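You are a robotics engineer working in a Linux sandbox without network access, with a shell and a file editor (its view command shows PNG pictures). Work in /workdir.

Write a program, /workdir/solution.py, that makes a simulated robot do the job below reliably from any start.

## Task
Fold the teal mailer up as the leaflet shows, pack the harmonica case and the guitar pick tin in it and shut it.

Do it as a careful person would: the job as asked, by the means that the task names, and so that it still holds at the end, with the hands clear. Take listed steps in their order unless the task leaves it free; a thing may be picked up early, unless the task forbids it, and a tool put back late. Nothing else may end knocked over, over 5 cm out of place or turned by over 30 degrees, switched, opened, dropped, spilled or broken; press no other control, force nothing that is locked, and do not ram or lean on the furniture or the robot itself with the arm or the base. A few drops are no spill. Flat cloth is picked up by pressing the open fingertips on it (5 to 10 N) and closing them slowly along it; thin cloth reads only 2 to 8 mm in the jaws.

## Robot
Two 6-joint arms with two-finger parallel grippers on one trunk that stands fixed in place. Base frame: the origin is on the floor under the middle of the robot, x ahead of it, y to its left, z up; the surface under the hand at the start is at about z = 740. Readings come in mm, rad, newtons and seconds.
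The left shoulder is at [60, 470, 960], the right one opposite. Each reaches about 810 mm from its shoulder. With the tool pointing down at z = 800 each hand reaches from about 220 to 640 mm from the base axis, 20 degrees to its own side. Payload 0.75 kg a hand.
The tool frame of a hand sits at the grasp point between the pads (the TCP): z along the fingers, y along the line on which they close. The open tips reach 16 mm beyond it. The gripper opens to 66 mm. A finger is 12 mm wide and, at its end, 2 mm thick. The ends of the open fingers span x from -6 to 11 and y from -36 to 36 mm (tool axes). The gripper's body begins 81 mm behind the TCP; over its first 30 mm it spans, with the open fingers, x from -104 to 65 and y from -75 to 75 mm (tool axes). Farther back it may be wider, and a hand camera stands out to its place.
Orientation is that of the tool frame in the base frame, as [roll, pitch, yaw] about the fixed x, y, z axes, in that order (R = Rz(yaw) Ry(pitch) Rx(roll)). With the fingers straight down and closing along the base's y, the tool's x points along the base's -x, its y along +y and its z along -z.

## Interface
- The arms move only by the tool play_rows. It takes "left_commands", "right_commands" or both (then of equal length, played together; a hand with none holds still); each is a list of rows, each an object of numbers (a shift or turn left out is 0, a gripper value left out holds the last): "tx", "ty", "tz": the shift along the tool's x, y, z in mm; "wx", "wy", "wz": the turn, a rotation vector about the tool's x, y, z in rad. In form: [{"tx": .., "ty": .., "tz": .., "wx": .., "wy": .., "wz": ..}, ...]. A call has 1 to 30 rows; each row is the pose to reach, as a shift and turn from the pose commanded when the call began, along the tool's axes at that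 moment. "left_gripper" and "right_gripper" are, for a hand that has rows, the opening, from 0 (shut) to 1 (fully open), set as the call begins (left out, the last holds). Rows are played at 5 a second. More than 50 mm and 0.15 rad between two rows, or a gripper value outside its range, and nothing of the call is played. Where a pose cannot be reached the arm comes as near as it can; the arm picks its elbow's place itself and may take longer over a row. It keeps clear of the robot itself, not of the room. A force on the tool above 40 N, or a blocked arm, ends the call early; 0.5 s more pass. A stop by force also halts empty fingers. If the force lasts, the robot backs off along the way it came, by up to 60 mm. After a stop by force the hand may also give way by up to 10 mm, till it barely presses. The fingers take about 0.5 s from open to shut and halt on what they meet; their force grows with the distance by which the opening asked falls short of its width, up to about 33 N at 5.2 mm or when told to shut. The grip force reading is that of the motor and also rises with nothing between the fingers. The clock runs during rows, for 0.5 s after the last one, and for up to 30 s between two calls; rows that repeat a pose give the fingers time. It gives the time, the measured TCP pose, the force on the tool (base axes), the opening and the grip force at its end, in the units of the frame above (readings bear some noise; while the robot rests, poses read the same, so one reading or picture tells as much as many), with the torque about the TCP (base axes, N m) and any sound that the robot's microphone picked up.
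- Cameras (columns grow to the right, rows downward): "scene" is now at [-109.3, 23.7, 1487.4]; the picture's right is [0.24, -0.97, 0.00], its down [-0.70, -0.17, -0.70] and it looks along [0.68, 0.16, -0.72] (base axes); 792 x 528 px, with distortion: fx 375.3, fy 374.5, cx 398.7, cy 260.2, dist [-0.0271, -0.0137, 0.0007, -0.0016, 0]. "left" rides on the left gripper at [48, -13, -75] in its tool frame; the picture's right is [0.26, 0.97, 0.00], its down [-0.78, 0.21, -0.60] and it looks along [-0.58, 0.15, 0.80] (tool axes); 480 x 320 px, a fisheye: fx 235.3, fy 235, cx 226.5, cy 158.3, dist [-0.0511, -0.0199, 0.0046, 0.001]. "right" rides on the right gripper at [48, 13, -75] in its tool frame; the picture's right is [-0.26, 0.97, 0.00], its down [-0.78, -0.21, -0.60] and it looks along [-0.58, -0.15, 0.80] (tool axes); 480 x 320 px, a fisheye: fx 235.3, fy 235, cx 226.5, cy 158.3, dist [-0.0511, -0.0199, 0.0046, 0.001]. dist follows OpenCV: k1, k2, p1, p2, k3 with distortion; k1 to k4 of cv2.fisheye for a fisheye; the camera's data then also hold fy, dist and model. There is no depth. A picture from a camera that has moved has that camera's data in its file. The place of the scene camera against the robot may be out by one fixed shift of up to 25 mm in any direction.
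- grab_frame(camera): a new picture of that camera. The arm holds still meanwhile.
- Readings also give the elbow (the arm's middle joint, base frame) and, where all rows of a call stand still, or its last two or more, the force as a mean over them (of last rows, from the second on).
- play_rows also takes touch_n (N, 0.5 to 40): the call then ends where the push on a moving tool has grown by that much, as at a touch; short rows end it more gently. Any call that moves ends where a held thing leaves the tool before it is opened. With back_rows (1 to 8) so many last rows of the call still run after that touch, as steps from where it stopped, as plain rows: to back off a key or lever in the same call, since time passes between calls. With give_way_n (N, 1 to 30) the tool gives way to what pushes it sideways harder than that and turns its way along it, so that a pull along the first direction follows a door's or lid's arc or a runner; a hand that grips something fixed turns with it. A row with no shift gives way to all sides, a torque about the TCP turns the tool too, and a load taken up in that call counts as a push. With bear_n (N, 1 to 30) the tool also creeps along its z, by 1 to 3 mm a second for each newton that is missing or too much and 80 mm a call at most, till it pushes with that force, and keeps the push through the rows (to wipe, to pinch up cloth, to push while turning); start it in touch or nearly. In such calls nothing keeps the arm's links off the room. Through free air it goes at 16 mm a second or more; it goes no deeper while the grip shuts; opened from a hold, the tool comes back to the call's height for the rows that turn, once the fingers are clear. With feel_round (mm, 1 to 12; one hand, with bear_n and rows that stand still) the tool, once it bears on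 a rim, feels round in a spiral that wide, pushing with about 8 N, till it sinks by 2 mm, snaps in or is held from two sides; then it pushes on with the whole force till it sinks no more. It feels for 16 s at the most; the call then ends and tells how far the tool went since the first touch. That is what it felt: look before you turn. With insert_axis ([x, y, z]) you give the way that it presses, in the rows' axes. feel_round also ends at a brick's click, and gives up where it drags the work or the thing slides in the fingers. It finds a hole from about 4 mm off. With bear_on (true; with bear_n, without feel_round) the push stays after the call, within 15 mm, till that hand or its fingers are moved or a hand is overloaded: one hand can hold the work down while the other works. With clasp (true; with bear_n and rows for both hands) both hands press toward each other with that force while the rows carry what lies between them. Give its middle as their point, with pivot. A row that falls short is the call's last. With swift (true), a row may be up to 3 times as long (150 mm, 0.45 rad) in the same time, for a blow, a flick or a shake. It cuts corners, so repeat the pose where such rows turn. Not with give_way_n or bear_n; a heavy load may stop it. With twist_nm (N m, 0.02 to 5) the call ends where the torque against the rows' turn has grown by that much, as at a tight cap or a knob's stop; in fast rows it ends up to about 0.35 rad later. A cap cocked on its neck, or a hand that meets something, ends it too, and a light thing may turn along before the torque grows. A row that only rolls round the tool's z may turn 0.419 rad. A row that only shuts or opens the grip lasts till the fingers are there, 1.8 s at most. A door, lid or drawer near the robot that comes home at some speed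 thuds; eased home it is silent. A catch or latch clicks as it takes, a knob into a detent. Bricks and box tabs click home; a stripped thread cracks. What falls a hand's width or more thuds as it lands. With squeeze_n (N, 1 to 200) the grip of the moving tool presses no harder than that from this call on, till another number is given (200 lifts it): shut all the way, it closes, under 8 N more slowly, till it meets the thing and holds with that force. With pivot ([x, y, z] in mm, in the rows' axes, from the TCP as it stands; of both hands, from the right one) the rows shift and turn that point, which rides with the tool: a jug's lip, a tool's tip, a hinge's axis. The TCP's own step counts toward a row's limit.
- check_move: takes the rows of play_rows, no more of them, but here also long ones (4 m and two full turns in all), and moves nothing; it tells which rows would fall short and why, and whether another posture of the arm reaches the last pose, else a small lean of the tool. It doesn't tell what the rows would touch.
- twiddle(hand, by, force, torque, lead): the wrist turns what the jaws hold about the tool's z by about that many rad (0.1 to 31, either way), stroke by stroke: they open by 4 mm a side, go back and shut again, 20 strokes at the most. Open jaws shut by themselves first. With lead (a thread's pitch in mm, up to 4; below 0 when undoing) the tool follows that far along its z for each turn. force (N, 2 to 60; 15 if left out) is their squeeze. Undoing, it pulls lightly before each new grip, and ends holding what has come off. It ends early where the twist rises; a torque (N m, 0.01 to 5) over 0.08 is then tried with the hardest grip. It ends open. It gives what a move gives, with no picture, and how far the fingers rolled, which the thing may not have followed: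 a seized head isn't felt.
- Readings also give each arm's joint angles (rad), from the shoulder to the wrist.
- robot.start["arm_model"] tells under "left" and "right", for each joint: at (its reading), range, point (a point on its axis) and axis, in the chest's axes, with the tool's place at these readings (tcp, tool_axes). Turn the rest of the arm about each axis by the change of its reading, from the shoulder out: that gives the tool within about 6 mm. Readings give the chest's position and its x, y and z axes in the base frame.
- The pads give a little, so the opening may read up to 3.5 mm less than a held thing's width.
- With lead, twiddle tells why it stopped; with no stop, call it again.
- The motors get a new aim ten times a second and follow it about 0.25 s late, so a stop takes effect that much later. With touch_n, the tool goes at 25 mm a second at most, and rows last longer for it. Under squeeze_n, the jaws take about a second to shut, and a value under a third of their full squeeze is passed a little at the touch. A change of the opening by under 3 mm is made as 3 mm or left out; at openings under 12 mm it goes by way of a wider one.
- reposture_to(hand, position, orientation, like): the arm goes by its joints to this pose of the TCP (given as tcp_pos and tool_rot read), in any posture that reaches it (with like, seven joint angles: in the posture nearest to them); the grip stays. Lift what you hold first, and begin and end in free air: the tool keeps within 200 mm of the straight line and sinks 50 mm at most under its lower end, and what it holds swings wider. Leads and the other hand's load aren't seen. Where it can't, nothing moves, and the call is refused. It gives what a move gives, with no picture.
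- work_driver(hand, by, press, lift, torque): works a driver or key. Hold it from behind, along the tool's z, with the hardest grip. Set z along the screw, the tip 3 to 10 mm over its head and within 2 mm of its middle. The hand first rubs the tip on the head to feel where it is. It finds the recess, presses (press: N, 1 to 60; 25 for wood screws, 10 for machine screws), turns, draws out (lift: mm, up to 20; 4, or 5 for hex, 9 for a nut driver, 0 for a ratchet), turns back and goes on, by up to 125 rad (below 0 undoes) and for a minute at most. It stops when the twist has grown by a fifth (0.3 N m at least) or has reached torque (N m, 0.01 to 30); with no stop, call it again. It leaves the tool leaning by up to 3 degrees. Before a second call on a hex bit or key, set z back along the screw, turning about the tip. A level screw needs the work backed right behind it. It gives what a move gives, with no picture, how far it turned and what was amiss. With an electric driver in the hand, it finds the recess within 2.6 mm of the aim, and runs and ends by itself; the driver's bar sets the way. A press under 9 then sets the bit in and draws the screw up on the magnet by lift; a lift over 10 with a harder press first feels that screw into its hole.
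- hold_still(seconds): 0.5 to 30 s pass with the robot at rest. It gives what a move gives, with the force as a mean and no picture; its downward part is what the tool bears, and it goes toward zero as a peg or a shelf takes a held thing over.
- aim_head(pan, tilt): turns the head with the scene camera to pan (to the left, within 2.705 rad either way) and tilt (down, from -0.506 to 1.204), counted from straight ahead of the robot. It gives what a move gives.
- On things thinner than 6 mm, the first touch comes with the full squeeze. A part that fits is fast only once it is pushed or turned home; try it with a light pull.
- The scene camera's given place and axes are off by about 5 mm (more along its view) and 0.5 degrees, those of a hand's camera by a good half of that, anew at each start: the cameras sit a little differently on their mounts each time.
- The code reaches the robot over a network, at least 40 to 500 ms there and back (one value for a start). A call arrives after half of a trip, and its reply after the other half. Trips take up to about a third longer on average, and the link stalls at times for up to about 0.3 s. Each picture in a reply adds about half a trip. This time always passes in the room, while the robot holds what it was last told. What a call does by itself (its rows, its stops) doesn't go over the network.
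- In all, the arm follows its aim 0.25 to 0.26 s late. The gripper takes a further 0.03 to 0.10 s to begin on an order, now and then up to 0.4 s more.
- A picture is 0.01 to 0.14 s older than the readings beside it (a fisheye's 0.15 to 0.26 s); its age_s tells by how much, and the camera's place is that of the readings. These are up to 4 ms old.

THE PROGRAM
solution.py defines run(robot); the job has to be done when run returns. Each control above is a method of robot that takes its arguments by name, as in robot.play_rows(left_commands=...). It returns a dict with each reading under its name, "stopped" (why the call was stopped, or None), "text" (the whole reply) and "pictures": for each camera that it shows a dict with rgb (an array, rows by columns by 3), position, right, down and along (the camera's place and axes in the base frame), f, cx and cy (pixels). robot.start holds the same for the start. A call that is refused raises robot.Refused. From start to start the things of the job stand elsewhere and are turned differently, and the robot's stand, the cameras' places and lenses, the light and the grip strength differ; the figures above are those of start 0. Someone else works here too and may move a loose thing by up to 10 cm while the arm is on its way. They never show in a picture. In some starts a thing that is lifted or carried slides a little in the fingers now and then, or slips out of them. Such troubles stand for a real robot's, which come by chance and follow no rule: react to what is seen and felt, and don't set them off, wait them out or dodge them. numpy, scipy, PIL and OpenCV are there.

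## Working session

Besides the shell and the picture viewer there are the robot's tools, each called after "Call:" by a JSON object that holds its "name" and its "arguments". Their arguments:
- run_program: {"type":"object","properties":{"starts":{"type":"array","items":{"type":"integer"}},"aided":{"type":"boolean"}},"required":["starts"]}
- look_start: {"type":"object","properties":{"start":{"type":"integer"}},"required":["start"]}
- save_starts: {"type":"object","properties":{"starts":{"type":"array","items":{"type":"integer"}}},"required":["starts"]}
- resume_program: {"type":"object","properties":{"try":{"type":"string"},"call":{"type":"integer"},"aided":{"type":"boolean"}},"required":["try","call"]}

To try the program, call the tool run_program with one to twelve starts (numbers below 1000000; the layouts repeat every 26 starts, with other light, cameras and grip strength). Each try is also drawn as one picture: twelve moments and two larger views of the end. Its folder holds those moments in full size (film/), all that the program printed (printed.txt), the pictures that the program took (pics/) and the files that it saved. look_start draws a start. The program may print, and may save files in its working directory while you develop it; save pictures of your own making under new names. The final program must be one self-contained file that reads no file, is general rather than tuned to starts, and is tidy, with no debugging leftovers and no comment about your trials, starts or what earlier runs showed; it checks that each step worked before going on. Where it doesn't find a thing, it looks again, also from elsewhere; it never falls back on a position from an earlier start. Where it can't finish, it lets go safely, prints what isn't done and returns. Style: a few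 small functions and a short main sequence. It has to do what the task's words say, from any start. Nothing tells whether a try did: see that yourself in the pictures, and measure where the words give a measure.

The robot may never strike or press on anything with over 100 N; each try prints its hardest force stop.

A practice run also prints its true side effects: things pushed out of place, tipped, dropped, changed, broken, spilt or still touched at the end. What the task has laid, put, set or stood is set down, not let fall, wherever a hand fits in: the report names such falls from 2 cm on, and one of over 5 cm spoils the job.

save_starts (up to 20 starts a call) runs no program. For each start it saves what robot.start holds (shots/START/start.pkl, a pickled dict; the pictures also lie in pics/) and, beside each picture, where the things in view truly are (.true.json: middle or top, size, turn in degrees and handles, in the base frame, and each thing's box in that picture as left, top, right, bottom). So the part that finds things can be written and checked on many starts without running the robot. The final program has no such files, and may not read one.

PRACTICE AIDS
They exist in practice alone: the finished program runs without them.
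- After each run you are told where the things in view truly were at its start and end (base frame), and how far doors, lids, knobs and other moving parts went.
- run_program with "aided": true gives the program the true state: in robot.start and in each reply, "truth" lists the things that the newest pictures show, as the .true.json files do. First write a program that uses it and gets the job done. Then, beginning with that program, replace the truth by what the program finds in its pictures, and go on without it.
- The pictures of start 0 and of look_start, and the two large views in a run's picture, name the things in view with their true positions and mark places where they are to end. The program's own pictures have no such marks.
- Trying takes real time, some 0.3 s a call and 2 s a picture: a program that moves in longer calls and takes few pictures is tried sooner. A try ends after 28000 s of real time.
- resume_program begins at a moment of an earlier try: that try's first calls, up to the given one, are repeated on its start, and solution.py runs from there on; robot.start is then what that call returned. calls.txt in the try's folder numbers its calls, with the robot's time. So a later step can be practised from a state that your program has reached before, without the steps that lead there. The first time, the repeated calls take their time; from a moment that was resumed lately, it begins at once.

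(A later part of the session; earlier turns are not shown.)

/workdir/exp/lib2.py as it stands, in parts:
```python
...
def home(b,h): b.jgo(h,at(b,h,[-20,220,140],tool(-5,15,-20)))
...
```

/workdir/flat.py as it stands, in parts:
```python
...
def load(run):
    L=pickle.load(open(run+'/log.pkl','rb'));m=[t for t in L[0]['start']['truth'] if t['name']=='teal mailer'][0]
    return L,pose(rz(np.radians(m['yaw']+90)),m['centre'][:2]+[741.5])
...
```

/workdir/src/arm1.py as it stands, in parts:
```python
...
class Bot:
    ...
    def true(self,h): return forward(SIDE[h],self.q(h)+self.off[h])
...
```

```bash
cd /workdir && cat flat.py an3.py dry.py dr mk last; ls runs | tail -8; ls shots/0 shots/0/pics
```

```text
exec(open('/workdir/src/kin.py').read())
import pickle,sys
from scipy.ndimage import map_coordinates
from scipy.optimize import least_squares
np.set_printoptions(suppress=True,linewidth=200,precision=1)
def proj(p,C):
    x,y,z=C[...,0],C[...,1],C[...,2];k=p['dist']
    if p['model']=='fisheye':
        r=np.hypot(x,y);t=np.arctan2(r,z);td=t*(1+k[0]*t**2+k[1]*t**4+k[2]*t**6+k[3]*t**8);s=td/np.maximum(r,1e-9);a,b=x*s,y*s
    else:
        x=x/z;y=y/z;r2=x*x+y*y;f=1+k[0]*r2+k[1]*r2**2+k[4]*r2**3
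        a=x*f+2*k[2]*x*y+k[3]*(r2+2*x*x);b=y*f+k[2]*(r2+2*y*y)+2*k[3]*x*y
    return np.stack([p['f']*a+p['cx'],p['fy']*b+p['cy']],-1)
def campose(p):
    U,_,V=np.linalg.svd(np.c_[p['right'],p['down'],p['along']]);return pose(U@V,p['position'])
half=[(-118,11),(-118,85),None,(-116,88),(-115,110),(-101,134),(-57.5,134),None,(-55.5,136),(-55.5,153.3),None,(-51.3,155),(-48.6,224),None,(-48.6,224),(-42,224),None,(-16,224),(16,224),None,(42,224),(48.6,224),None,(48.6,224),(51.3,155),None,(55.5,153.3),(55.5,136),None,(57.5,134),(101.5,134),(115.3,110),(116.5,88),None,(124.5,86),(131,99),(141,112),(166,132.2),(199.5,132.2),(217.7,79),None,(225,72.1),(264,72.1),(276.5,66.5),(282,55),(282,0),None,
 (16.6,84),(16.6,79),(41.7,79),(41.7,84),(16.6,84),None,(-41.7,84),(-41.7,79),(-16.6,79),(-16.6,84),(-41.7,84)]
def samples(half,d=4):
    P=[];N=[];I=[]
    for i,(a,b) in enumerate(zip(half,half[1:])):
        if a is None or b is None: continue
        a=np.array(a,float);b=np.array(b,float);L=np.linalg.norm(b-a);n=max(1,int(L/d));t=(b-a)/L
        for j in range(n):
            p=a+(b-a)*(j+.5)/n
            for s in (1,-1): P.append([p[0],s*p[1],1.5]);N.append([-t[1],s*t[0],0]);I.append(i)
    return np.array(P),np.array(N),np.array(I)
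MP,MN,MI=samples(half)
def chroma(p):
    f=cv2.GaussianBlur(p['rgb'].astype(np.float32),(0,0),0.7);return (f[...,1]+f[...,2])/2-f[...,0],f
def fit(p,T,ranges=(30,20,12,8,5,3,3)):
    "T: model->camera"
    c,f=chroma(p);H,W=c.shape;rel=c/(f.sum(-1)/3+8)
    for rg in ranges:
        q=proj(p,apply(T,MP));t=proj(p,apply(T,MP+np.cross(MN,[0,0,1])))-q;o=proj(p,apply(T,MP+MN))-q
        n=np.c_[-t[:,1],t[:,0]];n/=np.linalg.norm(n,axis=1)[:,None];n*=np.sign((n*o).sum(1))[:,None]
        s=np.arange(-rg-3,rg+3.1,.5);X=q[:,None]+n[:,None]*s[:,None]
        v=map_coordinates(c,[X[...,1],X[...,0]],order=1,cval=np.nan);r=map_coordinates(rel,[X[...,1],X[...,0]],order=1,cval=np.nan)
        g=v[:,4:-8]-v[:,8:-4];ok=(r[:,:-12]>0.35)&(r[:,12:]<-0.15)
        sl=MI>=len(half)-11;ok[sl]=(r[sl,:-12]>0.35)&(r[sl,10:-2]<0.2)&(rg<=5)
        g=np.nan_to_num(np.where(ok,g,0))*np.exp(-.5*(s[6:-6]/(rg*.8))**2);j=g.argmax(1);good=g.max(1)>8
        d=np.zeros(len(q))
        for i in np.where(good)[0]:
            w=v[i,j[i]:j[i]+13];lev=w[0]*.5+min(0,w[-1])*0.25;k=np.argmax(w<lev)
            if k==0: good[i]=False;continue
            d[i]=s[j[i]+k-1]+.5*(w[k-1]-lev)/(w[k-1]-w[k])
        tgt=(q+n*d[:,None])[good];nn=n[good];PP=MP[good]
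        def res(x): return ((proj(p,apply(pose(turn(x[:3]),x[3:])@T,PP))-tgt)*nn).sum(1)
        if good.sum()<20: return None
        o=least_squares(res,np.zeros(6),loss='cauchy',f_scale=max(.5,rg/6),x_scale=[.01]*3+[1]*3,max_nfev=15);T=pose(turn(o.x[:3]),o.x[3:])@T
    return T,o.fun,good,tgt,nn
def load(run):
    L=pickle.load(open(run+'/log.pkl','rb'));m=[t for t in L[0]['start']['truth'] if t['name']=='teal mailer'][0]
    return L,pose(rz(np.radians(m['yaw']+90)),m['centre'][:2]+[741.5])
if __name__=='__main__':
  for run in sys.argv[1:]:
    L,B=load(run);out=[];ims=[]
    for e in L:
        if e.get('pic') not in SIDE: continue
        p=e['data'];h=e['pic'];C=campose(p);o=fit(p,inv(C)@B)
        if o is None: continue
        T,r,good,tgt,nn=o;Ct=B@inv(T);rd=e['read'];M=pose(Rot.from_euler('xyz',rd[h+'_tool_rot']).as_matrix(),rd[h+'_tcp_pos']);Mt=Ct@inv(C)@M
        out.append(dict(h=h,T=T,M=M,Mt=Mt,C=C,q=np.delete(rd[h+'_joint angles'],2),good=good,tgt=tgt,nn=nn,r=r,p=p,cmd=e['cmd'][h]))
        if len(out)%3==0: print(h[0],good.sum(),'%.2f'%np.median(np.abs(r)),'dp',Mt[:3,3]-M[:3,3],'dR base',np.degrees(rotvec(Mt[:3,:3]@M[:3,:3].T)),'tool',np.degrees(rotvec(M[:3,:3].T@Mt[:3,:3])))
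        im=cv2.resize(p['rgb'],None,fx=1.5,fy=1.5)
        for x in proj(p,apply(T,MP)): cv2.circle(im,tuple(((x+.5)*1.5-.5).round().astype(int)),1,(255,0,0),-1)
        ims.append(im)
    pickle.dump(out,open(run+'/fits.pkl','wb'))
    cv2.imwrite('v/a.png',np.vstack([np.hstack(ims[1:3]),np.hstack(ims[-4:-2])])[...,::-1])
from flat import *
runs=sys.argv[1:]
def jac(s,q):
    T=forward(s,q);J=np.zeros((6,6))
    for i in range(6):
        d=np.zeros(6);d[i]=1e-5;U=forward(s,q+d);J[:3,i]=(U[:3,3]-T[:3,3])/1e-5;J[3:,i]=rotvec(U[:3,:3]@T[:3,:3].T)/1e-5
    return J
def pot(s,q):
    T,sh,el,wr=forward(s,q,True);return 9.81e-3*(0.8*(sh[2]+.7*(el[2]-sh[2]))+0.8*(el[2]+wr[2])/2+0.9*apply(T,[-15,0,-110])[2])
def grav(s,q): return -np.array([(pot(s,q+1e-4*np.eye(6)[i])-pot(s,q))/1e-4 for i in range(6)])
for run in runs:
    L,B=load(run);F0=pickle.load(open(run+'/fits.pkl','rb'))
    for h,s in SIDE.items():
        F=[f for f in F0 if f['h']==h and np.median(np.abs(f['r']))<0.6 and f['good'].sum()>100]
        for f in F:
            f['q0']=inverse(s,f['M'],f['q']);f['g']=grav(s,f['q0']);f['mount']=inv(f['M'])@f['C'];f['e']=inverse(s,f['cmd'],f['q'])-f['q0']
        for f,g in zip(F,[F[0]]+F): f['dir']=np.tanh((f['q0']-g['q0'])/.02)
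        def model(x,f):
            q=f['q0']+x[:6]*.01+x[15:21]*f['g']*.003+x[21:27]*f['dir']*.003+np.sin(f['q0'])*x[27:33]*.01+np.cos(f['q0'])*x[33:39]*.01
            return pose(rz(x[14]*.005),[x[12],x[13],0])@pose(turn([x[39]*.003,x[40]*.003,0]),[0,0,x[41]])@forward(s,q)@f['mount']@pose(turn(x[6:9]*.003),x[9:12]*2)
        for name,act in [('offs+mount',list(range(15))),('+grav',list(range(21))),('+dir',list(range(27))),('+sin',list(range(42)))]:
            def full(y): x=np.zeros(42);x[act]=y;return x
            def res(y):
                x=full(y);return np.r_[np.concatenate([((proj(f['p'],apply(inv(model(x,f))@B,MP[f['good']]))-f['tgt'])*f['nn']).sum(1)[::3] for f in F]),y*.3]
            o=least_squares(res,np.zeros(len(act)),loss='soft_l1',max_nfev=20);x=full(o.x)
            E=np.array([apply(model(x,f)@inv(f['mount']),[0,0,16])-apply(f['Mt'],[0,0,16]) for f in F])
            print(run[-7:],h,name,'px %.2f (free %.2f)'%(np.median(np.abs(o.fun)),np.median(np.abs(np.concatenate([f['r'] for f in F])))),'tip rms',np.sqrt((E**2).mean(0)))
            if name!='+sin':print('     q',x[:6]*10,'mount',x[6:9]*3,x[9:12]*2,'box',x[12:15],'g',x[15:21]*3,'dir',x[21:27]*3)
"kinematic dry run of solution.py: joint limits, wrist singularity, table / plate / other-arm clearance"
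import pickle,sys,json,os,numpy as np
from scipy.spatial import cKDTree
exec(open('/workdir/src/kin.py').read())
a=open('/workdir/src/arm2.py').read();exec(a[a.index('def droop'):a.index('class Bot')])
def boxpts(x,y,z,n=4): return np.array([(a,b,c) for a in np.linspace(*x,n) for b in np.linspace(*y,n) for c in np.linspace(*z,n)])
BODY=np.vstack([boxpts((-27,18),(-75,75),(-78,-97),6),boxpts((-104,-35),(-25,25),(-96,-132)),boxpts((20,62),(-25,25),(-73,-92),3),boxpts((-30,30),(-30,30),(-100,-230),4)])
def fingers(w): return np.array([(x,s*(w/2+y),z) for s in(1,-1) for z,xs,t in((-10,(-14,15),14),(-45,(-32,25),30),(-70,(-32,25),30)) for x in xs for y in(0,t)])
exec(open('/workdir/src/model.py').read())
import cv2
def rect(u0,u1,v0,v1): return [(u0,v0),(u1,v0),(u1,v1),(u0,v1)]
POLY={'base':rect(-54,54,-88,88),'front':rect(-118,-54,-85,85),'back':rect(54,119,-85,85),'lid':rect(119,223.4,-77,77),'flap':rect(223.4,282,-72,72)}
for _h,_s in SIDE.items():
    ear=[(57.5,85),(57.5,134),(101.5,134),(115.3,110),(116.5,85)]
    for n,p in (('outer',rect(-55.5,55.5,88.3,153.3)),('top',rect(-52,52,153.3,160)),('inner',rect(-51,51,160,225)),('back ear',ear),('front ear',[(-u,v) for u,v in ear]),('wing',[(123,77),(124.5,86),(141,112),(166,132),(199.5,132),(218,77)])): POLY[_h+' '+n]=[(u,v*_s) for u,v in p]
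def sdist(poly,P):
    A=np.array(poly,float);E=np.roll(A,-1,0)-A;N=np.c_[E[:,1],-E[:,0]];N/=np.linalg.norm(N,axis=1)[:,None];N*=np.sign(((A-A.mean(0))*N).sum(1))[:,None]
    d=((P[:,None,:2]-A)*N).sum(2).max(1);z=np.abs(P[:,2]-1.5)-1.5
    return np.where((d>0)&(z>0),np.hypot(d,z),np.maximum(d,z))
def dense(x,y,z,d=4): return np.stack(np.meshgrid(*[np.linspace(*r,int(abs(r[1]-r[0])/d)+2) for r in(x,y,z)]),-1).reshape(-1,3)
def parts(h,w):
    s=SIDE[h];o={'rail':dense((-27,18),(-75,75),(-78,-97)),'d405':dense((-104,-35),(-22,22),(-96,-132),5),'cam':dense((25,60),(-s*28,s*2),(-73,-90)),'body':dense((-30,30),(-30,30),(-100,-230),7)}
    for f in(1,-1):
        P=[]
        for z in np.arange(6,-71,-3.):
            P.append(dense((np.interp(-z,[-16,45],[-3,-32]),np.interp(-z,[-16,45],[9,25])),(f*w/2,f*(w/2+np.interp(-z,[-16,45],[2,30]))),(z,z),4)[::2])
        o['f+' if f==s else 'f-']=np.vstack(P)
    return o
class Mock:
    proxy=None;last={};rep={};marks=[]
    def panels(s,h,t,w):
        if s.proxy is None: return
        A=s.proxy.ang;a={k:s.last.get(k,0)*(1-t)+v*t for k,v in A.items()};T=inv(s.B())@forward(SIDE[h],s.a[h]);key=(h,round(s.r[h+'_width']))
        if key not in s.cache: s.cache[key]=parts(*key)
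        for n,poly in POLY.items():
            M=inv(folded(n,a))@T
            for k,P in s.cache[key].items():
                if sdist(poly,apply(M,P.mean(0)[None]))[0]>100: continue
                d=sdist(poly,apply(M,P)).min();name='%s %s/%s'%(h[0],k,n.replace('left','l').replace('right','r'))
                if d<(0 if k[0]=='f' else 5) and not(k[0]=='f' and (n=='base' or s.a[h] is not None and forward(SIDE[h],s.a[h])[2,3]<755)): w.setdefault(name,[]).append((round(d),round(t,1)))
    cache={}
    def B(s):
        m=[t for t in s.r['truth'] if t['name']=='teal mailer'][0]
        if s.proxy is not None and 'moved' in s.proxy.__dict__:
            B=s.proxy.__dict__.pop('moved');m['centre']=[B[0,3],B[1,3],741];m['yaw']=np.degrees(np.arctan2(B[1,0],B[0,0]))-90
        return pose(rz(np.radians(m['yaw']+90)),list(m['centre'][:2])+[740])
    class Refused(Exception): pass
    def __init__(s,n):
        s.start=pickle.load(open('/workdir/shots/%d/start.pkl'%n,'rb'));s.r={k:v for k,v in s.start.items() if k!='pictures'}
        s.r['truth']=s.start['truth']=json.load(open('/workdir/shots/%d/pics/000_scene.true.json'%n))['things'];s.n=0
        s.T={h:pose(Rot.from_euler('xyz',s.r[h+'_tool_rot']).as_matrix(),s.r[h+'_tcp_pos']) for h in SIDE}
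        s.q={h:np.delete(s.r[h+'_joint angles'],2) for h in SIDE};s.rows=0;s.a=dict(s.q)
    def pts(s,h):
        T,sh,el,wr=forward(SIDE[h],s.a[h],True);return np.vstack([apply(T,np.vstack([BODY,fingers(s.r[h+'_width'])]))])
    def play_rows(s,**a):
        pw={};s.n+=1;T0=dict(s.T);hs=[h for h in SIDE if h+'_commands' in a];w={}
        def note(k,v,lim):
            if v<lim: w[k]=round(min(w.get(k,v),v),2)
        for h in hs:
            if h+'_gripper' in a: s.r[h+'_width']=66*a[h+'_gripper']
        for i in range(len(a[hs[0]+'_commands'])):
            s.rows+=1
            for h in hs:
                r=a[h+'_commands'][i];T=T0[h]@pose(turn([r.get(k,0) for k in('wx','wy','wz')]),[r.get(k,0) for k in('tx','ty','tz')])
                D=inv(s.T[h])@T;assert 'q' in r or np.linalg.norm(D[:3,3])<50 and np.linalg.norm(rotvec(D[:3,:3]))<.15,('row too long',s.n,i,h)
                q=r['q'] if 'q' in r else inverse(SIDE[h],T,s.q[h]);note(h[0]+' jump',-np.abs(q-s.q[h]).max(),-.3);s.q[h]=q;s.T[h]=T;sg,bd=droop(SIDE[h],q);s.a[h]=np.clip(s.a[h],q+sg-bd,q+sg+bd)
                note(h[0]+' limit%d'%np.minimum(q-Q_LOW,Q_HIGH-q).argmin(),np.minimum(q-Q_LOW,Q_HIGH-q).min(),.12);note(h[0]+' sing',abs(q[4])+('q' in r),.12);note(h[0]+' elbow',q[2]-UPPER_BEND,.45)
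                P=s.pts(h);note(h[0]+' table',P[:,2].min()-740,6);m=P[:,0]<195
                if m.any(): note(h[0]+' plate',P[m,2].min()-833,10)
            for h in SIDE: s.panels(h,(i+1)/len(a[hs[0]+'_commands']),pw)
            note('hands',cKDTree(s.pts('left')).query(s.pts('right'))[0].min(),35)
        if s.proxy: s.last=dict(s.proxy.ang)
        for k,v in pw.items():
            if os.environ.get('ALL') or k[2]!='f': s.rep.setdefault(k,[]).append((min(v)[0],s.n))
        for k,v in w.items(): s.rep.setdefault(k,[]).append((v,s.n))
        if os.environ.get('V'): print('   [call %d]'%s.n,{k:float(v) for k,v in w.items()},*[h[0]+str(s.q[h].round(1)) for h in hs])
        for h in hs:
            T=forward(SIDE[h],s.a[h]);s.r[h+'_tcp_pos']=list(T[:3,3]);s.r[h+'_tool_rot']=list(Rot.from_matrix(T[:3,:3]).as_euler('xyz'));s.r[h+'_joint angles']=list(np.insert(s.a[h],2,0))
        return dict(s.r,stopped=None,text='time_s')
    def hold_still(s,seconds): s.n+=1;return dict(s.r,stopped=None,text='time_s')
    def reposture_to(s,hand,position,orientation,like=None):
        T=pose(Rot.from_euler('xyz',orientation).as_matrix(),position);a=s.q[hand];c=inverse(SIDE[hand],T,np.delete(like,2));rows=[];n=max(2,int(np.abs(c-a).max()/.04),int(np.linalg.norm(T[:3,3]-s.T[hand][:3,3])/20))
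        for i in range(n):
            D=inv(s.T[hand])@forward(SIDE[hand],a+(c-a)*(i+1)/n);rows.append(dict(zip(('tx','ty','tz','wx','wy','wz'),np.r_[D[:3,3],rotvec(D[:3,:3])]),q=a+(c-a)*(i+1)/n))
        return s.play_rows(**{hand+'_commands':rows})
    def aim_head(s,**k): s.n+=1;return dict(s.r,stopped=None,text='time_s')
    def grab_frame(s,camera): s.n+=1;s.B();return dict(pictures=s.start['pictures'],truth=s.r['truth'])
if __name__=='__main__':
    g={'__name__':'x'};exec(open('/workdir/solution.py').read(),g);g['dump']=lambda:0
    if not os.environ.get('V'): g['print']=lambda *a,**k:(Mock.marks.append('%s:%d'%(a[0].strip().replace(' ','_'),m.n)) if a[1:2]==('',) else 0)
    m=Mock(int(sys.argv[1]) if len(sys.argv)>1 else 0);g['STIFF']=g['STIFF']*1e6
    try: g['run'](m)
    finally:
        for k,v in m.rep.items():
            c=[n for _,n in v];r=[];
            for n in c:
                if r and n-r[-1][1]<=3: r[-1][1]=n
                else: r.append([n,n])
            print('REP %s:'%k,' '.join('%d-%d(%g)'%(*x,min(d for d,n in v if x[0]<=n<=x[1])) for x in r))
        print('REP marks',' '.join(m.marks))
    print('ok',m.n,'calls',m.rows,'rows')
#!/bin/bash
cd /workdir; ./mk src/kin.py src/model.py src/arm2.py exp/lib2.py exp/steps.py "$1"; python3 dry.py $2 2>&1 | cut -c1-400 | grep -E "REP|Err|^ok|string.*line"
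#!/bin/bash
cd /workdir; cat "$@" > solution.py; python3 -m py_compile solution.py
#!/usr/bin/env python3
import glob,sys
from PIL import Image
r=sorted(glob.glob('/workdir/runs/*'))[-1]
print(r);print('\n'.join(l for l in open(r+'/printed.txt').read().split('\n') if l))
f=sorted(x for x in glob.glob(r+'/pics/*.png') if '/000_' not in x)[-int(sys.argv[1]) if len(sys.argv)>1 else -9:]
W=Image.new('RGB',(1440,320*((len(f)+2)//3) or 1))
for i,x in enumerate(f):
    im=Image.open(x)
    if 'scene' in x: im=im.crop((290,190,620,410)).resize((480,320),Image.LANCZOS)
    W.paste(im,(i%3*480,i//3*320))
W.save('/workdir/v/a.png')
032_start0
033_start0
034_start0
035_start0
036_start0
037_start0
038_start0
039_start0
shots/0:
pics
start.pkl

shots/0/pics:
000_left.json
000_left.png
000_left.true.json
000_right.json
000_right.png
000_right.true.json
000_scene.json
000_scene.png
000_scene.true.json
```

View /workdir/start0/pics/000_scene.png

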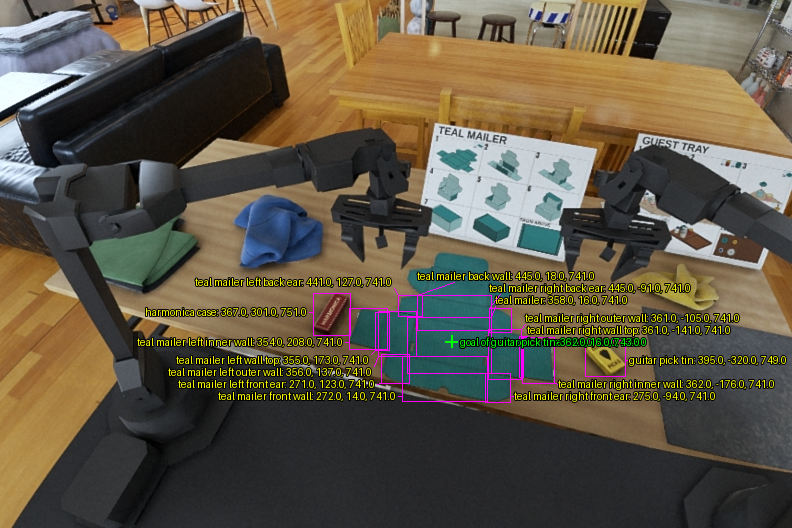

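```bash
cd /workdir
head -40 runs/039_start0/calls.txt | cut -c1-160; tail -3 runs/039_start0/calls.txt | cut -c1-160; for r in runs/03[3-9]*; do echo $r $(stat -c %y $r | cut -c12-19) $(wc -l < $r/calls.txt); done
python3 - <<'E'
import json,glob
for n in range(26):
    t=json.load(open(f'/workdir/shots/{n}/pics/000_scene.true.json'))['things']
    print(n,[(x['name'][:4],x['centre'],x.get('yaw'),x.get('size')) for x in t if x['name'] in('teal mailer','harmonica case','guitar pick tin')])
E
```

```text
1 0.9 s reposture_to
2 2.0 s reposture_to
3 4.0 s reposture_to
4 5.9 s reposture_to
5 6.2 s grab_frame
6 6.7 s grab_frame
7 8.1 s reposture_to
8 9.5 s play_rows
9 10.8 s play_rows
10 13.2 s play_rows
11 15.1 s play_rows
12 16.5 s reposture_to
13 17.9 s play_rows
14 19.2 s play_rows
15 20.4 s play_rows
16 22.2 s play_rows
17 23.6 s reposture_to
18 23.9 s grab_frame
19 25.4 s reposture_to
20 26.7 s play_rows
21 28.2 s play_rows
22 30.2 s play_rows
23 32.0 s play_rows
24 33.4 s reposture_to
25 34.8 s play_rows
26 36.2 s play_rows
27 37.5 s play_rows
28 39.3 s play_rows
29 40.9 s reposture_to
30 43.4 s reposture_to
31 44.8 s play_rows
32 46.4 s play_rows
33 47.6 s play_rows
34 49.0 s play_rows
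35 49.3 s grab_frame
36 51.2 s reposture_to
37 52.4 s play_rows
38 53.8 s play_rows
39 55.2 s play_rows
40 57.4 s play_rows
146 242.5 s play_rows
147 245.2 s reposture_to
148 245.5 s grab_frame
runs/033_start0 20:45:24 146
runs/034_start0 20:45:28 185
runs/035_start0 20:45:28 275
runs/036_start0 20:45:28 271
runs/037_start0 21:08:05 270
runs/038_start0 21:18:55 144
runs/039_start0 21:30:01 148
0 [('teal', [358.0, 16.0, 741.0], -89.0, [176.0, 108.0, 3.0]), ('harm', [367.0, 301.0, 751.0], -97.0, [40.0, 108.0, 22.0]), ('guit', [395.0, -320.0, 749.0], -50.0, [46.0, 72.0, 18.0])]
1 [('teal', [258.0, 12.0, 741.0], -107.0, [176.0, 108.0, 3.0]), ('harm', [332.0, 406.0, 751.0], 26.0, [40.0, 108.0, 22.0]), ('guit', [302.0, -288.0, 749.0], -73.0, [46.0, 72.0, 18.0])]
2 [('teal', [308.0, -106.0, 741.0], -132.0, [176.0, 108.0, 3.0]), ('harm', [432.0, 252.0, 751.0], 154.0, [40.0, 108.0, 22.0]), ('guit', [312.0, -372.0, 749.0], -19.0, [46.0, 72.0, 18.0])]
3 [('teal', [328.0, 12.0, 741.0], -75.0, [176.0, 108.0, 3.0]), ('harm', [290.0, 334.0, 751.0], -75.0, [40.0, 108.0, 22.0]), ('guit', [409.0, -323.0, 749.0], -116.0, [46.0, 72.0, 18.0])]
4 [('teal', [364.0, 138.0, 741.0], -87.0, [176.0, 108.0, 3.0]), ('harm', [354.0, 484.0, 751.0], 56.0, [40.0, 108.0, 22.0]), ('guit', [419.0, -151.0, 749.0], -44.0, [46.0, 72.0, 18.0])]
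5 [('teal', [342.0, 0.0, 741.0], -85.0, [176.0, 108.0, 3.0]), ('harm', [300.0, 343.0, 751.0], -178.0, [40.0, 108.0, 22.0]), ('guit', [305.0, -315.0, 749.0], 169.0, [46.0, 72.0, 18.0])]
6 [('teal', [429.0, 88.0, 741.0], -48.0, [176.0, 108.0, 3.0]), ('harm', [404.0, 413.0, 751.0], -172.0, [40.0, 108.0, 22.0]), ('guit', [453.0, -245.0, 749.0], 150.0, [46.0, 72.0, 18.0])]
7 [('teal', [370.0, 9.0, 741.0], -58.0, [176.0, 108.0, 3.0]), ('harm', [336.0, 350.0, 751.0], -66.0, [40.0, 108.0, 22.0]), ('guit', [345.0, -268.0, 749.0], -44.0, [46.0, 72.0, 18.0])]
8 [('teal', [372.0, -13.0, 741.0], -134.0, [176.0, 108.0, 3.0]), ('harm', [370.0, 323.0, 751.0], 110.0, [40.0, 108.0, 22.0]), ('guit', [316.0, -311.0, 749.0], -68.0, [46.0, 72.0, 18.0])]
9 [('teal', [351.0, 6.0, 741.0], -119.0, [176.0, 108.0, 3.0]), ('harm', [298.0, 367.0, 751.0], 36.0, [40.0, 108.0, 22.0]), ('guit', [361.0, -298.0, 749.0], 15.0, [46.0, 72.0, 18.0])]
10 [('teal', [285.0, -74.0, 741.0], -64.0, [176.0, 108.0, 3.0]), ('harm', [410.0, 313.0, 751.0], 60.0, [40.0, 108.0, 22.0]), ('guit', [310.0, -355.0, 749.0], -140.0, [46.0, 72.0, 18.0])]
11 [('teal', [410.0, 76.0, 741.0], -53.0, [176.0, 108.0, 3.0]), ('harm', [408.0, 436.0, 751.0], 106.0, [40.0, 108.0, 22.0]), ('guit', [374.0, -218.0, 749.0], -98.0, [46.0, 72.0, 18.0])]
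12 [('teal', [326.0, -19.0, 741.0], -69.0, [176.0, 108.0, 3.0]), ('harm', [279.0, 373.0, 751.0], -6.0, [40.0, 108.0, 22.0]), ('guit', [421.0, -290.0, 749.0], 99.0, [46.0, 72.0, 18.0])]
13 [('teal', [321.0, -48.0, 741.0], -77.0, [176.0, 108.0, 3.0]), ('harm', [467.0, 251.0, 751.0], -63.0, [40.0, 108.0, 22.0]), ('guit', [288.0, -330.0, 749.0], -79.0, [46.0, 72.0, 18.0])]
14 [('teal', [356.0, 27.0, 741.0], -72.0, [176.0, 108.0, 3.0]), ('harm', [397.0, 344.0, 751.0], 177.0, [40.0, 108.0, 22.0]), ('guit', [372.0, -333.0, 749.0], 8.0, [46.0, 72.0, 18.0])]
15 [('teal', [433.0, 105.0, 741.0], -53.0, [176.0, 108.0, 3.0]), ('harm', [389.0, 384.0, 751.0], -47.0, [40.0, 108.0, 22.0]), ('guit', [487.0, -266.0, 749.0], -118.0, [46.0, 72.0, 18.0])]
16 [('teal', [368.0, 4.0, 741.0], -48.0, [176.0, 108.0, 3.0]), ('harm', [321.0, 349.0, 751.0], 80.0, [40.0, 108.0, 22.0]), ('guit', [378.0, -273.0, 749.0], -88.0, [46.0, 72.0, 18.0])]
17 [('teal', [346.0, -91.0, 741.0], -139.0, [176.0, 108.0, 3.0]), ('harm', [460.0, 216.0, 751.0], -164.0, [40.0, 108.0, 22.0]), ('guit', [308.0, -391.0, 749.0], 116.0, [46.0, 72.0, 18.0])]
18 [('teal', [309.0, 73.0, 741.0], -78.0, [176.0, 108.0, 3.0]), ('harm', [332.0, 385.0, 751.0], -158.0, [40.0, 108.0, 22.0]), ('guit', [333.0, -287.0, 749.0], -79.0, [46.0, 72.0, 18.0])]
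19 [('teal', [330.0, -45.0, 741.0], -83.0, [176.0, 108.0, 3.0]), ('harm', [429.0, 337.0, 751.0], -94.0, [40.0, 108.0, 22.0]), ('guit', [336.0, -341.0, 749.0], -38.0, [46.0, 72.0, 18.0])]
20 [('teal', [363.0, -15.0, 741.0], -87.0, [176.0, 108.0, 3.0]), ('harm', [394.0, 390.0, 751.0], -150.0, [40.0, 108.0, 22.0]), ('guit', [342.0, -290.0, 750.0], 175.0, [46.0, 72.0, 18.0])]
21 [('teal', [366.0, 99.0, 741.0], -65.0, [176.0, 108.0, 3.0]), ('harm', [284.0, 413.0, 751.0], -135.0, [40.0, 108.0, 22.0]), ('guit', [415.0, -245.0, 749.0], -177.0, [46.0, 72.0, 18.0])]
22 [('teal', [329.0, -122.0, 741.0], -119.0, [176.0, 108.0, 3.0]), ('harm', [375.0, 241.0, 751.0], -105.0, [40.0, 108.0, 22.0]), ('guit', [241.0, -427.0, 749.0], 64.0, [46.0, 72.0, 18.0])]
23 [('teal', [329.0, 123.0, 741.0], -112.0, [176.0, 108.0, 3.0]), ('harm', [229.0, 370.0, 751.0], 137.0, [40.0, 108.0, 22.0]), ('guit', [391.0, -229.0, 749.0], -105.0, [46.0, 72.0, 18.0])]
24 [('teal', [372.0, 116.0, 741.0], -48.0, [176.0, 108.0, 3.0]), ('harm', [312.0, 451.0, 751.0], -34.0, [40.0, 108.0, 22.0]), ('guit', [381.0, -186.0, 749.0], 47.0, [46.0, 72.0, 18.0])]
25 [('teal', [351.0, -75.0, 741.0], -96.0, [176.0, 108.0, 3.0]), ('harm', [411.0, 291.0, 751.0], 160.0, [40.0, 108.0, 22.0]), ('guit', [272.0, -352.0, 749.0], -163.0, [46.0, 72.0, 18.0])]
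```

```bash
cd /workdir && ls runs/036_start0/pics | tr '\n' ' '; ls runs/0[23]*/pics | grep -c -E "left|right"; python3 - <<'E'
import glob
from PIL import Image
f=sorted(glob.glob('runs/036_start0/pics/*scene.png'))
W=Image.new('RGB',(1500,1000))
for i,x in enumerate([f[3],f[7],f[-8],f[-1]]):
    W.paste(Image.open(x).crop((330,230,600,410)).resize((750,500),Image.BICUBIC),(i%2*750,i//2*500))
W.save('v/a.png')
E
```

```text
8ls: cannot access 'runs/036_start0/pics': No such file or directory
Traceback (most recent call last):
  File "<stdin>", line 5, in <module>
IndexError: list index out of range
```

View /workdir/v/a.png

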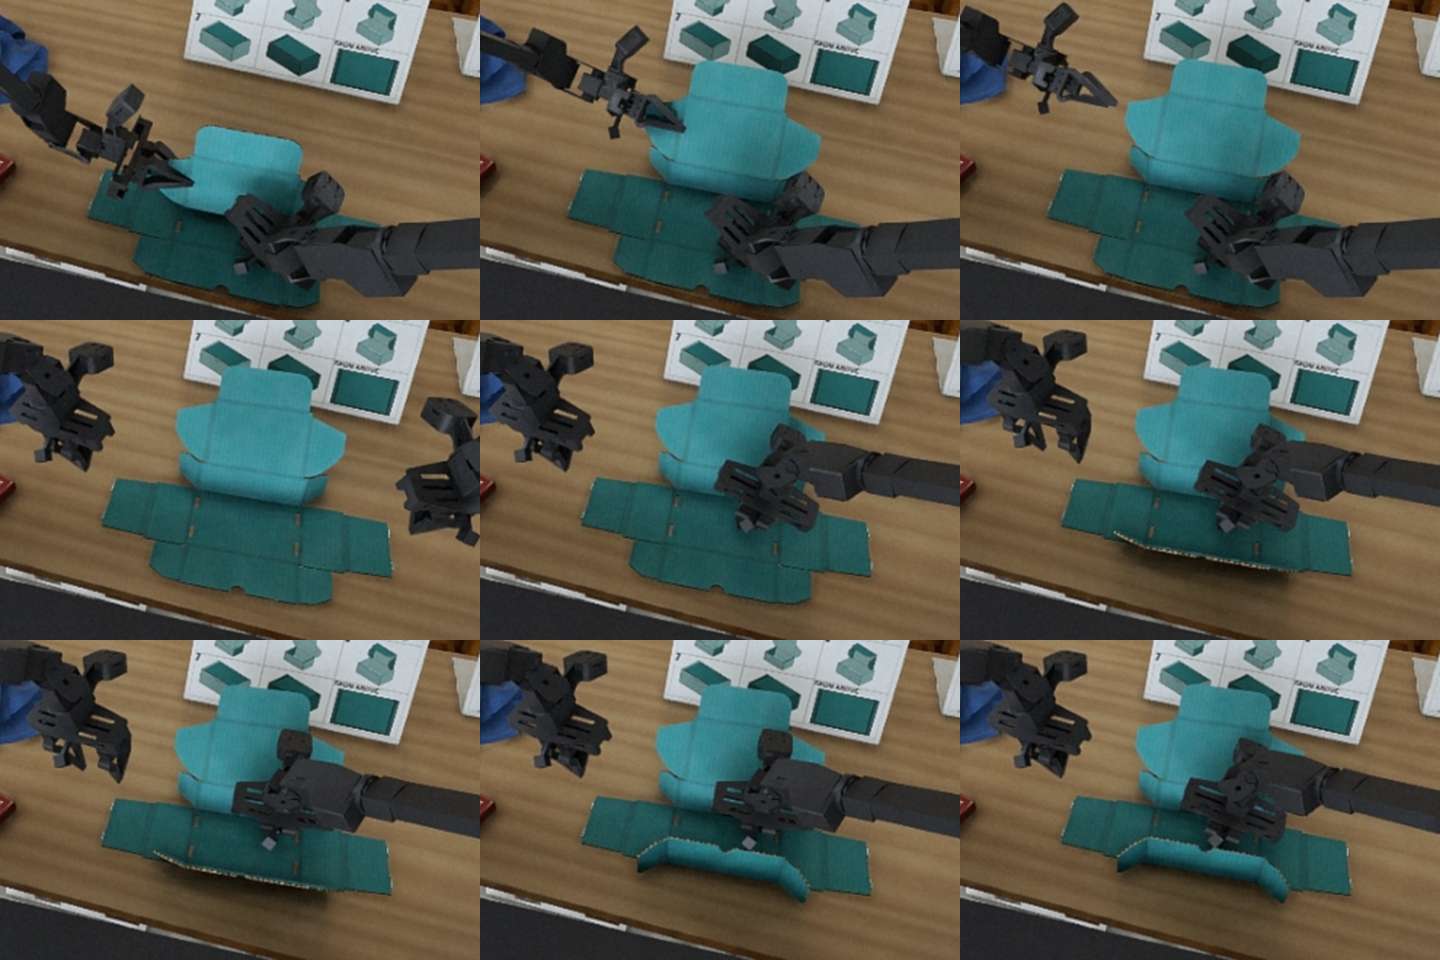

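```bash
cd /workdir && du -sh runs; ls -la runs/03[3-9]*/ | grep -E "pkl|runs|pics"; df -h . | tail -1; python3 - <<'E'
import pickle,numpy as np
from PIL import Image
L=pickle.load(open('runs/036_start0/log.pkl','rb'))
P=[e for e in L if 'pic' in e];print(len(P),[e['pic'] for e in P])
print({k:v for k,v in P[0]['data'].items() if k!='rgb'})
print(P[-1]['truth'])
W=Image.new('RGB',(1500,1000))
for i,e in enumerate([P[1],P[5],P[-7],P[-1]]):
    W.paste(Image.fromarray(e['data']['rgb']).crop((330,200,600,380)).resize((750,500),Image.BICUBIC),(i%2*750,i//2*500))
W.save('v/a.png')
E
```

```text
390M	runs
runs/033_start0/:
-rw-r--r--  1 agent agent 5116657 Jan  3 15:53 log.pkl
runs/034_start0/:
-rw-r--r--  1 agent agent 7638925 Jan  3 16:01 log.pkl
runs/035_start0/:
-rw-r--r--  1 agent agent 24133665 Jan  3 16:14 log.pkl
runs/036_start0/:
-rw-r--r--  1 agent agent 21604978 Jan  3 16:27 log.pkl
runs/037_start0/:
-rw-r--r--  1 agent agent 3786042 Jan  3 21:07 log.pkl
drwxr-xr-x  2 agent agent    4096 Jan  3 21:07 pics
runs/038_start0/:
-rw-r--r--  1 agent agent 21616043 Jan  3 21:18 log.pkl
drwxr-xr-x  2 agent agent     4096 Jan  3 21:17 pics
runs/039_start0/:
-rw-r--r--  1 agent agent 22878720 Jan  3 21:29 log.pkl
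drwxr-xr-x  2 agent agent     4096 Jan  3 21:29 pics
/dev/vda        252G  1.9G   80G   3% /
17 ['scene', 'scene', 'scene', 'scene', 'scene', 'scene', 'scene', 'scene', 'scene', 'scene', 'scene', 'scene', 'scene', 'scene', 'scene', 'scene', 'scene']
{'position': array([-109.3,   23.6, 1487.4]), 'right': array([ 0.2357, -0.9718,  0.    ]), 'down': array([-0.6972, -0.1691, -0.6966]), 'along': array([ 0.677 ,  0.1642, -0.7175]), 'f': 375.3, 'cx': 398.7, 'cy': 260.2, 'fy': 374.5, 'dist': array([-0.0271, -0.0137,  0.0007, -0.0016,  0.    ]), 'model': 'radial', 'age_s': 0.033}
[{'name': 'teal mailer', 'centre': [431.0, 32.0, 741.0], 'size': [176.0, 108.0, 3.0], 'yaw': -95.0, 'tilt': 0, 'foot_top_z': [740.0, 743.0]}, {'name': 'harmonica case', 'centre': [329.0, 420.0, 751.0], 'size': [40.0, 108.0, 22.0], 'yaw': -110.0, 'tilt': 0, 'foot_top_z': [740.0, 762.0]}, {'name': 'teal mailer inside', 'top': [435.0, 31.0, 743.0], 'size': [132.0, 81.0], 'yaw': -95.0}, {'name': 'guitar pick tin', 'centre': [330.0, -418.0, 751.0], 'size': [46.0, 72.0, 18.0], 'yaw': -70.0, 'tilt': 3, 'foot_top_z': [740.0, 761.0]}, {'name': 'teal mailer right wall top', 'centre': [423.0, -47.0, 809.0], 'moves': 'turns', 'axis': [-1.0, 0.09, 0.0], 'pivot': [423.0, -47.0, 806.0], 'now': -6.0, 'shut_open': [90.0, 0.0]}, {'name': 'teal mailer left inner wall', 'centre': [436.0, 88.0, 796.0], 'handles': [[434.0, 68.0, 782.0]], 'moves': 'turns', 'axis': [1.0, -0.09, 0.0], 'pivot': [439.0, 115.0, 813.0], 'now': 119.8, 'shut_open': [90.0, 0.0]}, {'name': 'teal mailer left wall top', 'centre': [439.0, 115.0, 810.0], 'moves': 'turns', 'axis': [1.0, -0.09, 0.0], 'pivot': [439.0, 115.0, 806.0], 'now': -0.2, 'shut_open': [90.0, 0.0]}, {'name': 'teal mailer right outer wall', 'centre': [423.0, -52.0, 774.0], 'moves': 'turns',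 'axis': [-1.0, 0.09, 0.0], 'pivot': [423.0, -56.0, 741.0], 'now': 98.3, 'shut_open': [90.0, 0.0]}, {'name': 'teal mailer left outer wall', 'centre': [439.0, 117.0, 774.0], 'moves': 'turns', 'axis': [1.0, -0.09, 0.0], 'pivot': [439.0, 120.0, 741.0], 'now': 93.8, 'shut_open': [90.0, 0.0]}, {'name': 'teal mailer right inner wall', 'centre': [424.0, -44.0, 844.0], 'handles': [[424.0, -42.0, 869.0]], 'moves': 'turns', 'axis': [-1.0, 0.09, 0.0], 'pivot': [423.0, -47.0, 813.0], 'now': 2.4, 'shut_open': [90.0, 0.0]}, {'name': 'teal mailer left back ear', 'centre': [476.0, 104.0, 776.0], 'handles': [[458.0, 100.0, 776.0]], 'moves': 'turns', 'axis': [0.19, -0.02, 0.98], 'pivot': [499.0, 110.0, 774.0], 'now': 109.9, 'shut_open': [90.0, 0.0]}, {'name': 'teal mailer left front ear', 'centre': [398.0, 115.0, 778.0], 'handles': [[416.0, 109.0, 779.0]], 'moves': 'turns', 'axis': [0.28, -0.03, -0.96], 'pivot': [376.0, 122.0, 773.0], 'now': 103.1, 'shut_open': [90.0, 0.0]}, {'name': 'teal mailer right front ear', 'centre': [379.0, -33.0, 776.0], 'handles': [[394.0, -23.0, 777.0]], 'moves': 'turns', 'axis': [-0.28, 0.03, 0.96], 'pivot': [360.0, -47.0, 773.0], 'now': 130.7, 'shut_open': [90.0, 0.0]}, {'name': 'teal mailer right back ear', 'centre': [474.0, -36.0, 774.0], 'handles': [[467.0, -19.0, 772.0]], 'moves': 'turns', 'axis': [-0.19, 0.02, -0.98], 'pivot': [483.0, -59.0, 774.0], 'now': 153.2, 'shut_open': [90.0, 0.0]}, {'name': 'teal mailer back wall', 'centre': [491.0, 26.0, 774.0], 'moves': 'turns', 'axis': [-0.09, -1.0, 0.0], 'pivot': [485.0, 27.0, 741.0], 'now': 79.0, 'shut_open': [90.0, 0.0]}, {'name': 'teal mailer front wall', 'centre': [368.0, 38.0, 772.0], 'moves': 'turns', 'axis': [0.09, 1.0, 0.0], 'pivot': [377.0, 37.0, 741.0], 'now': 73.5, 'shut_open': [90.0, 0.0]}]
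```

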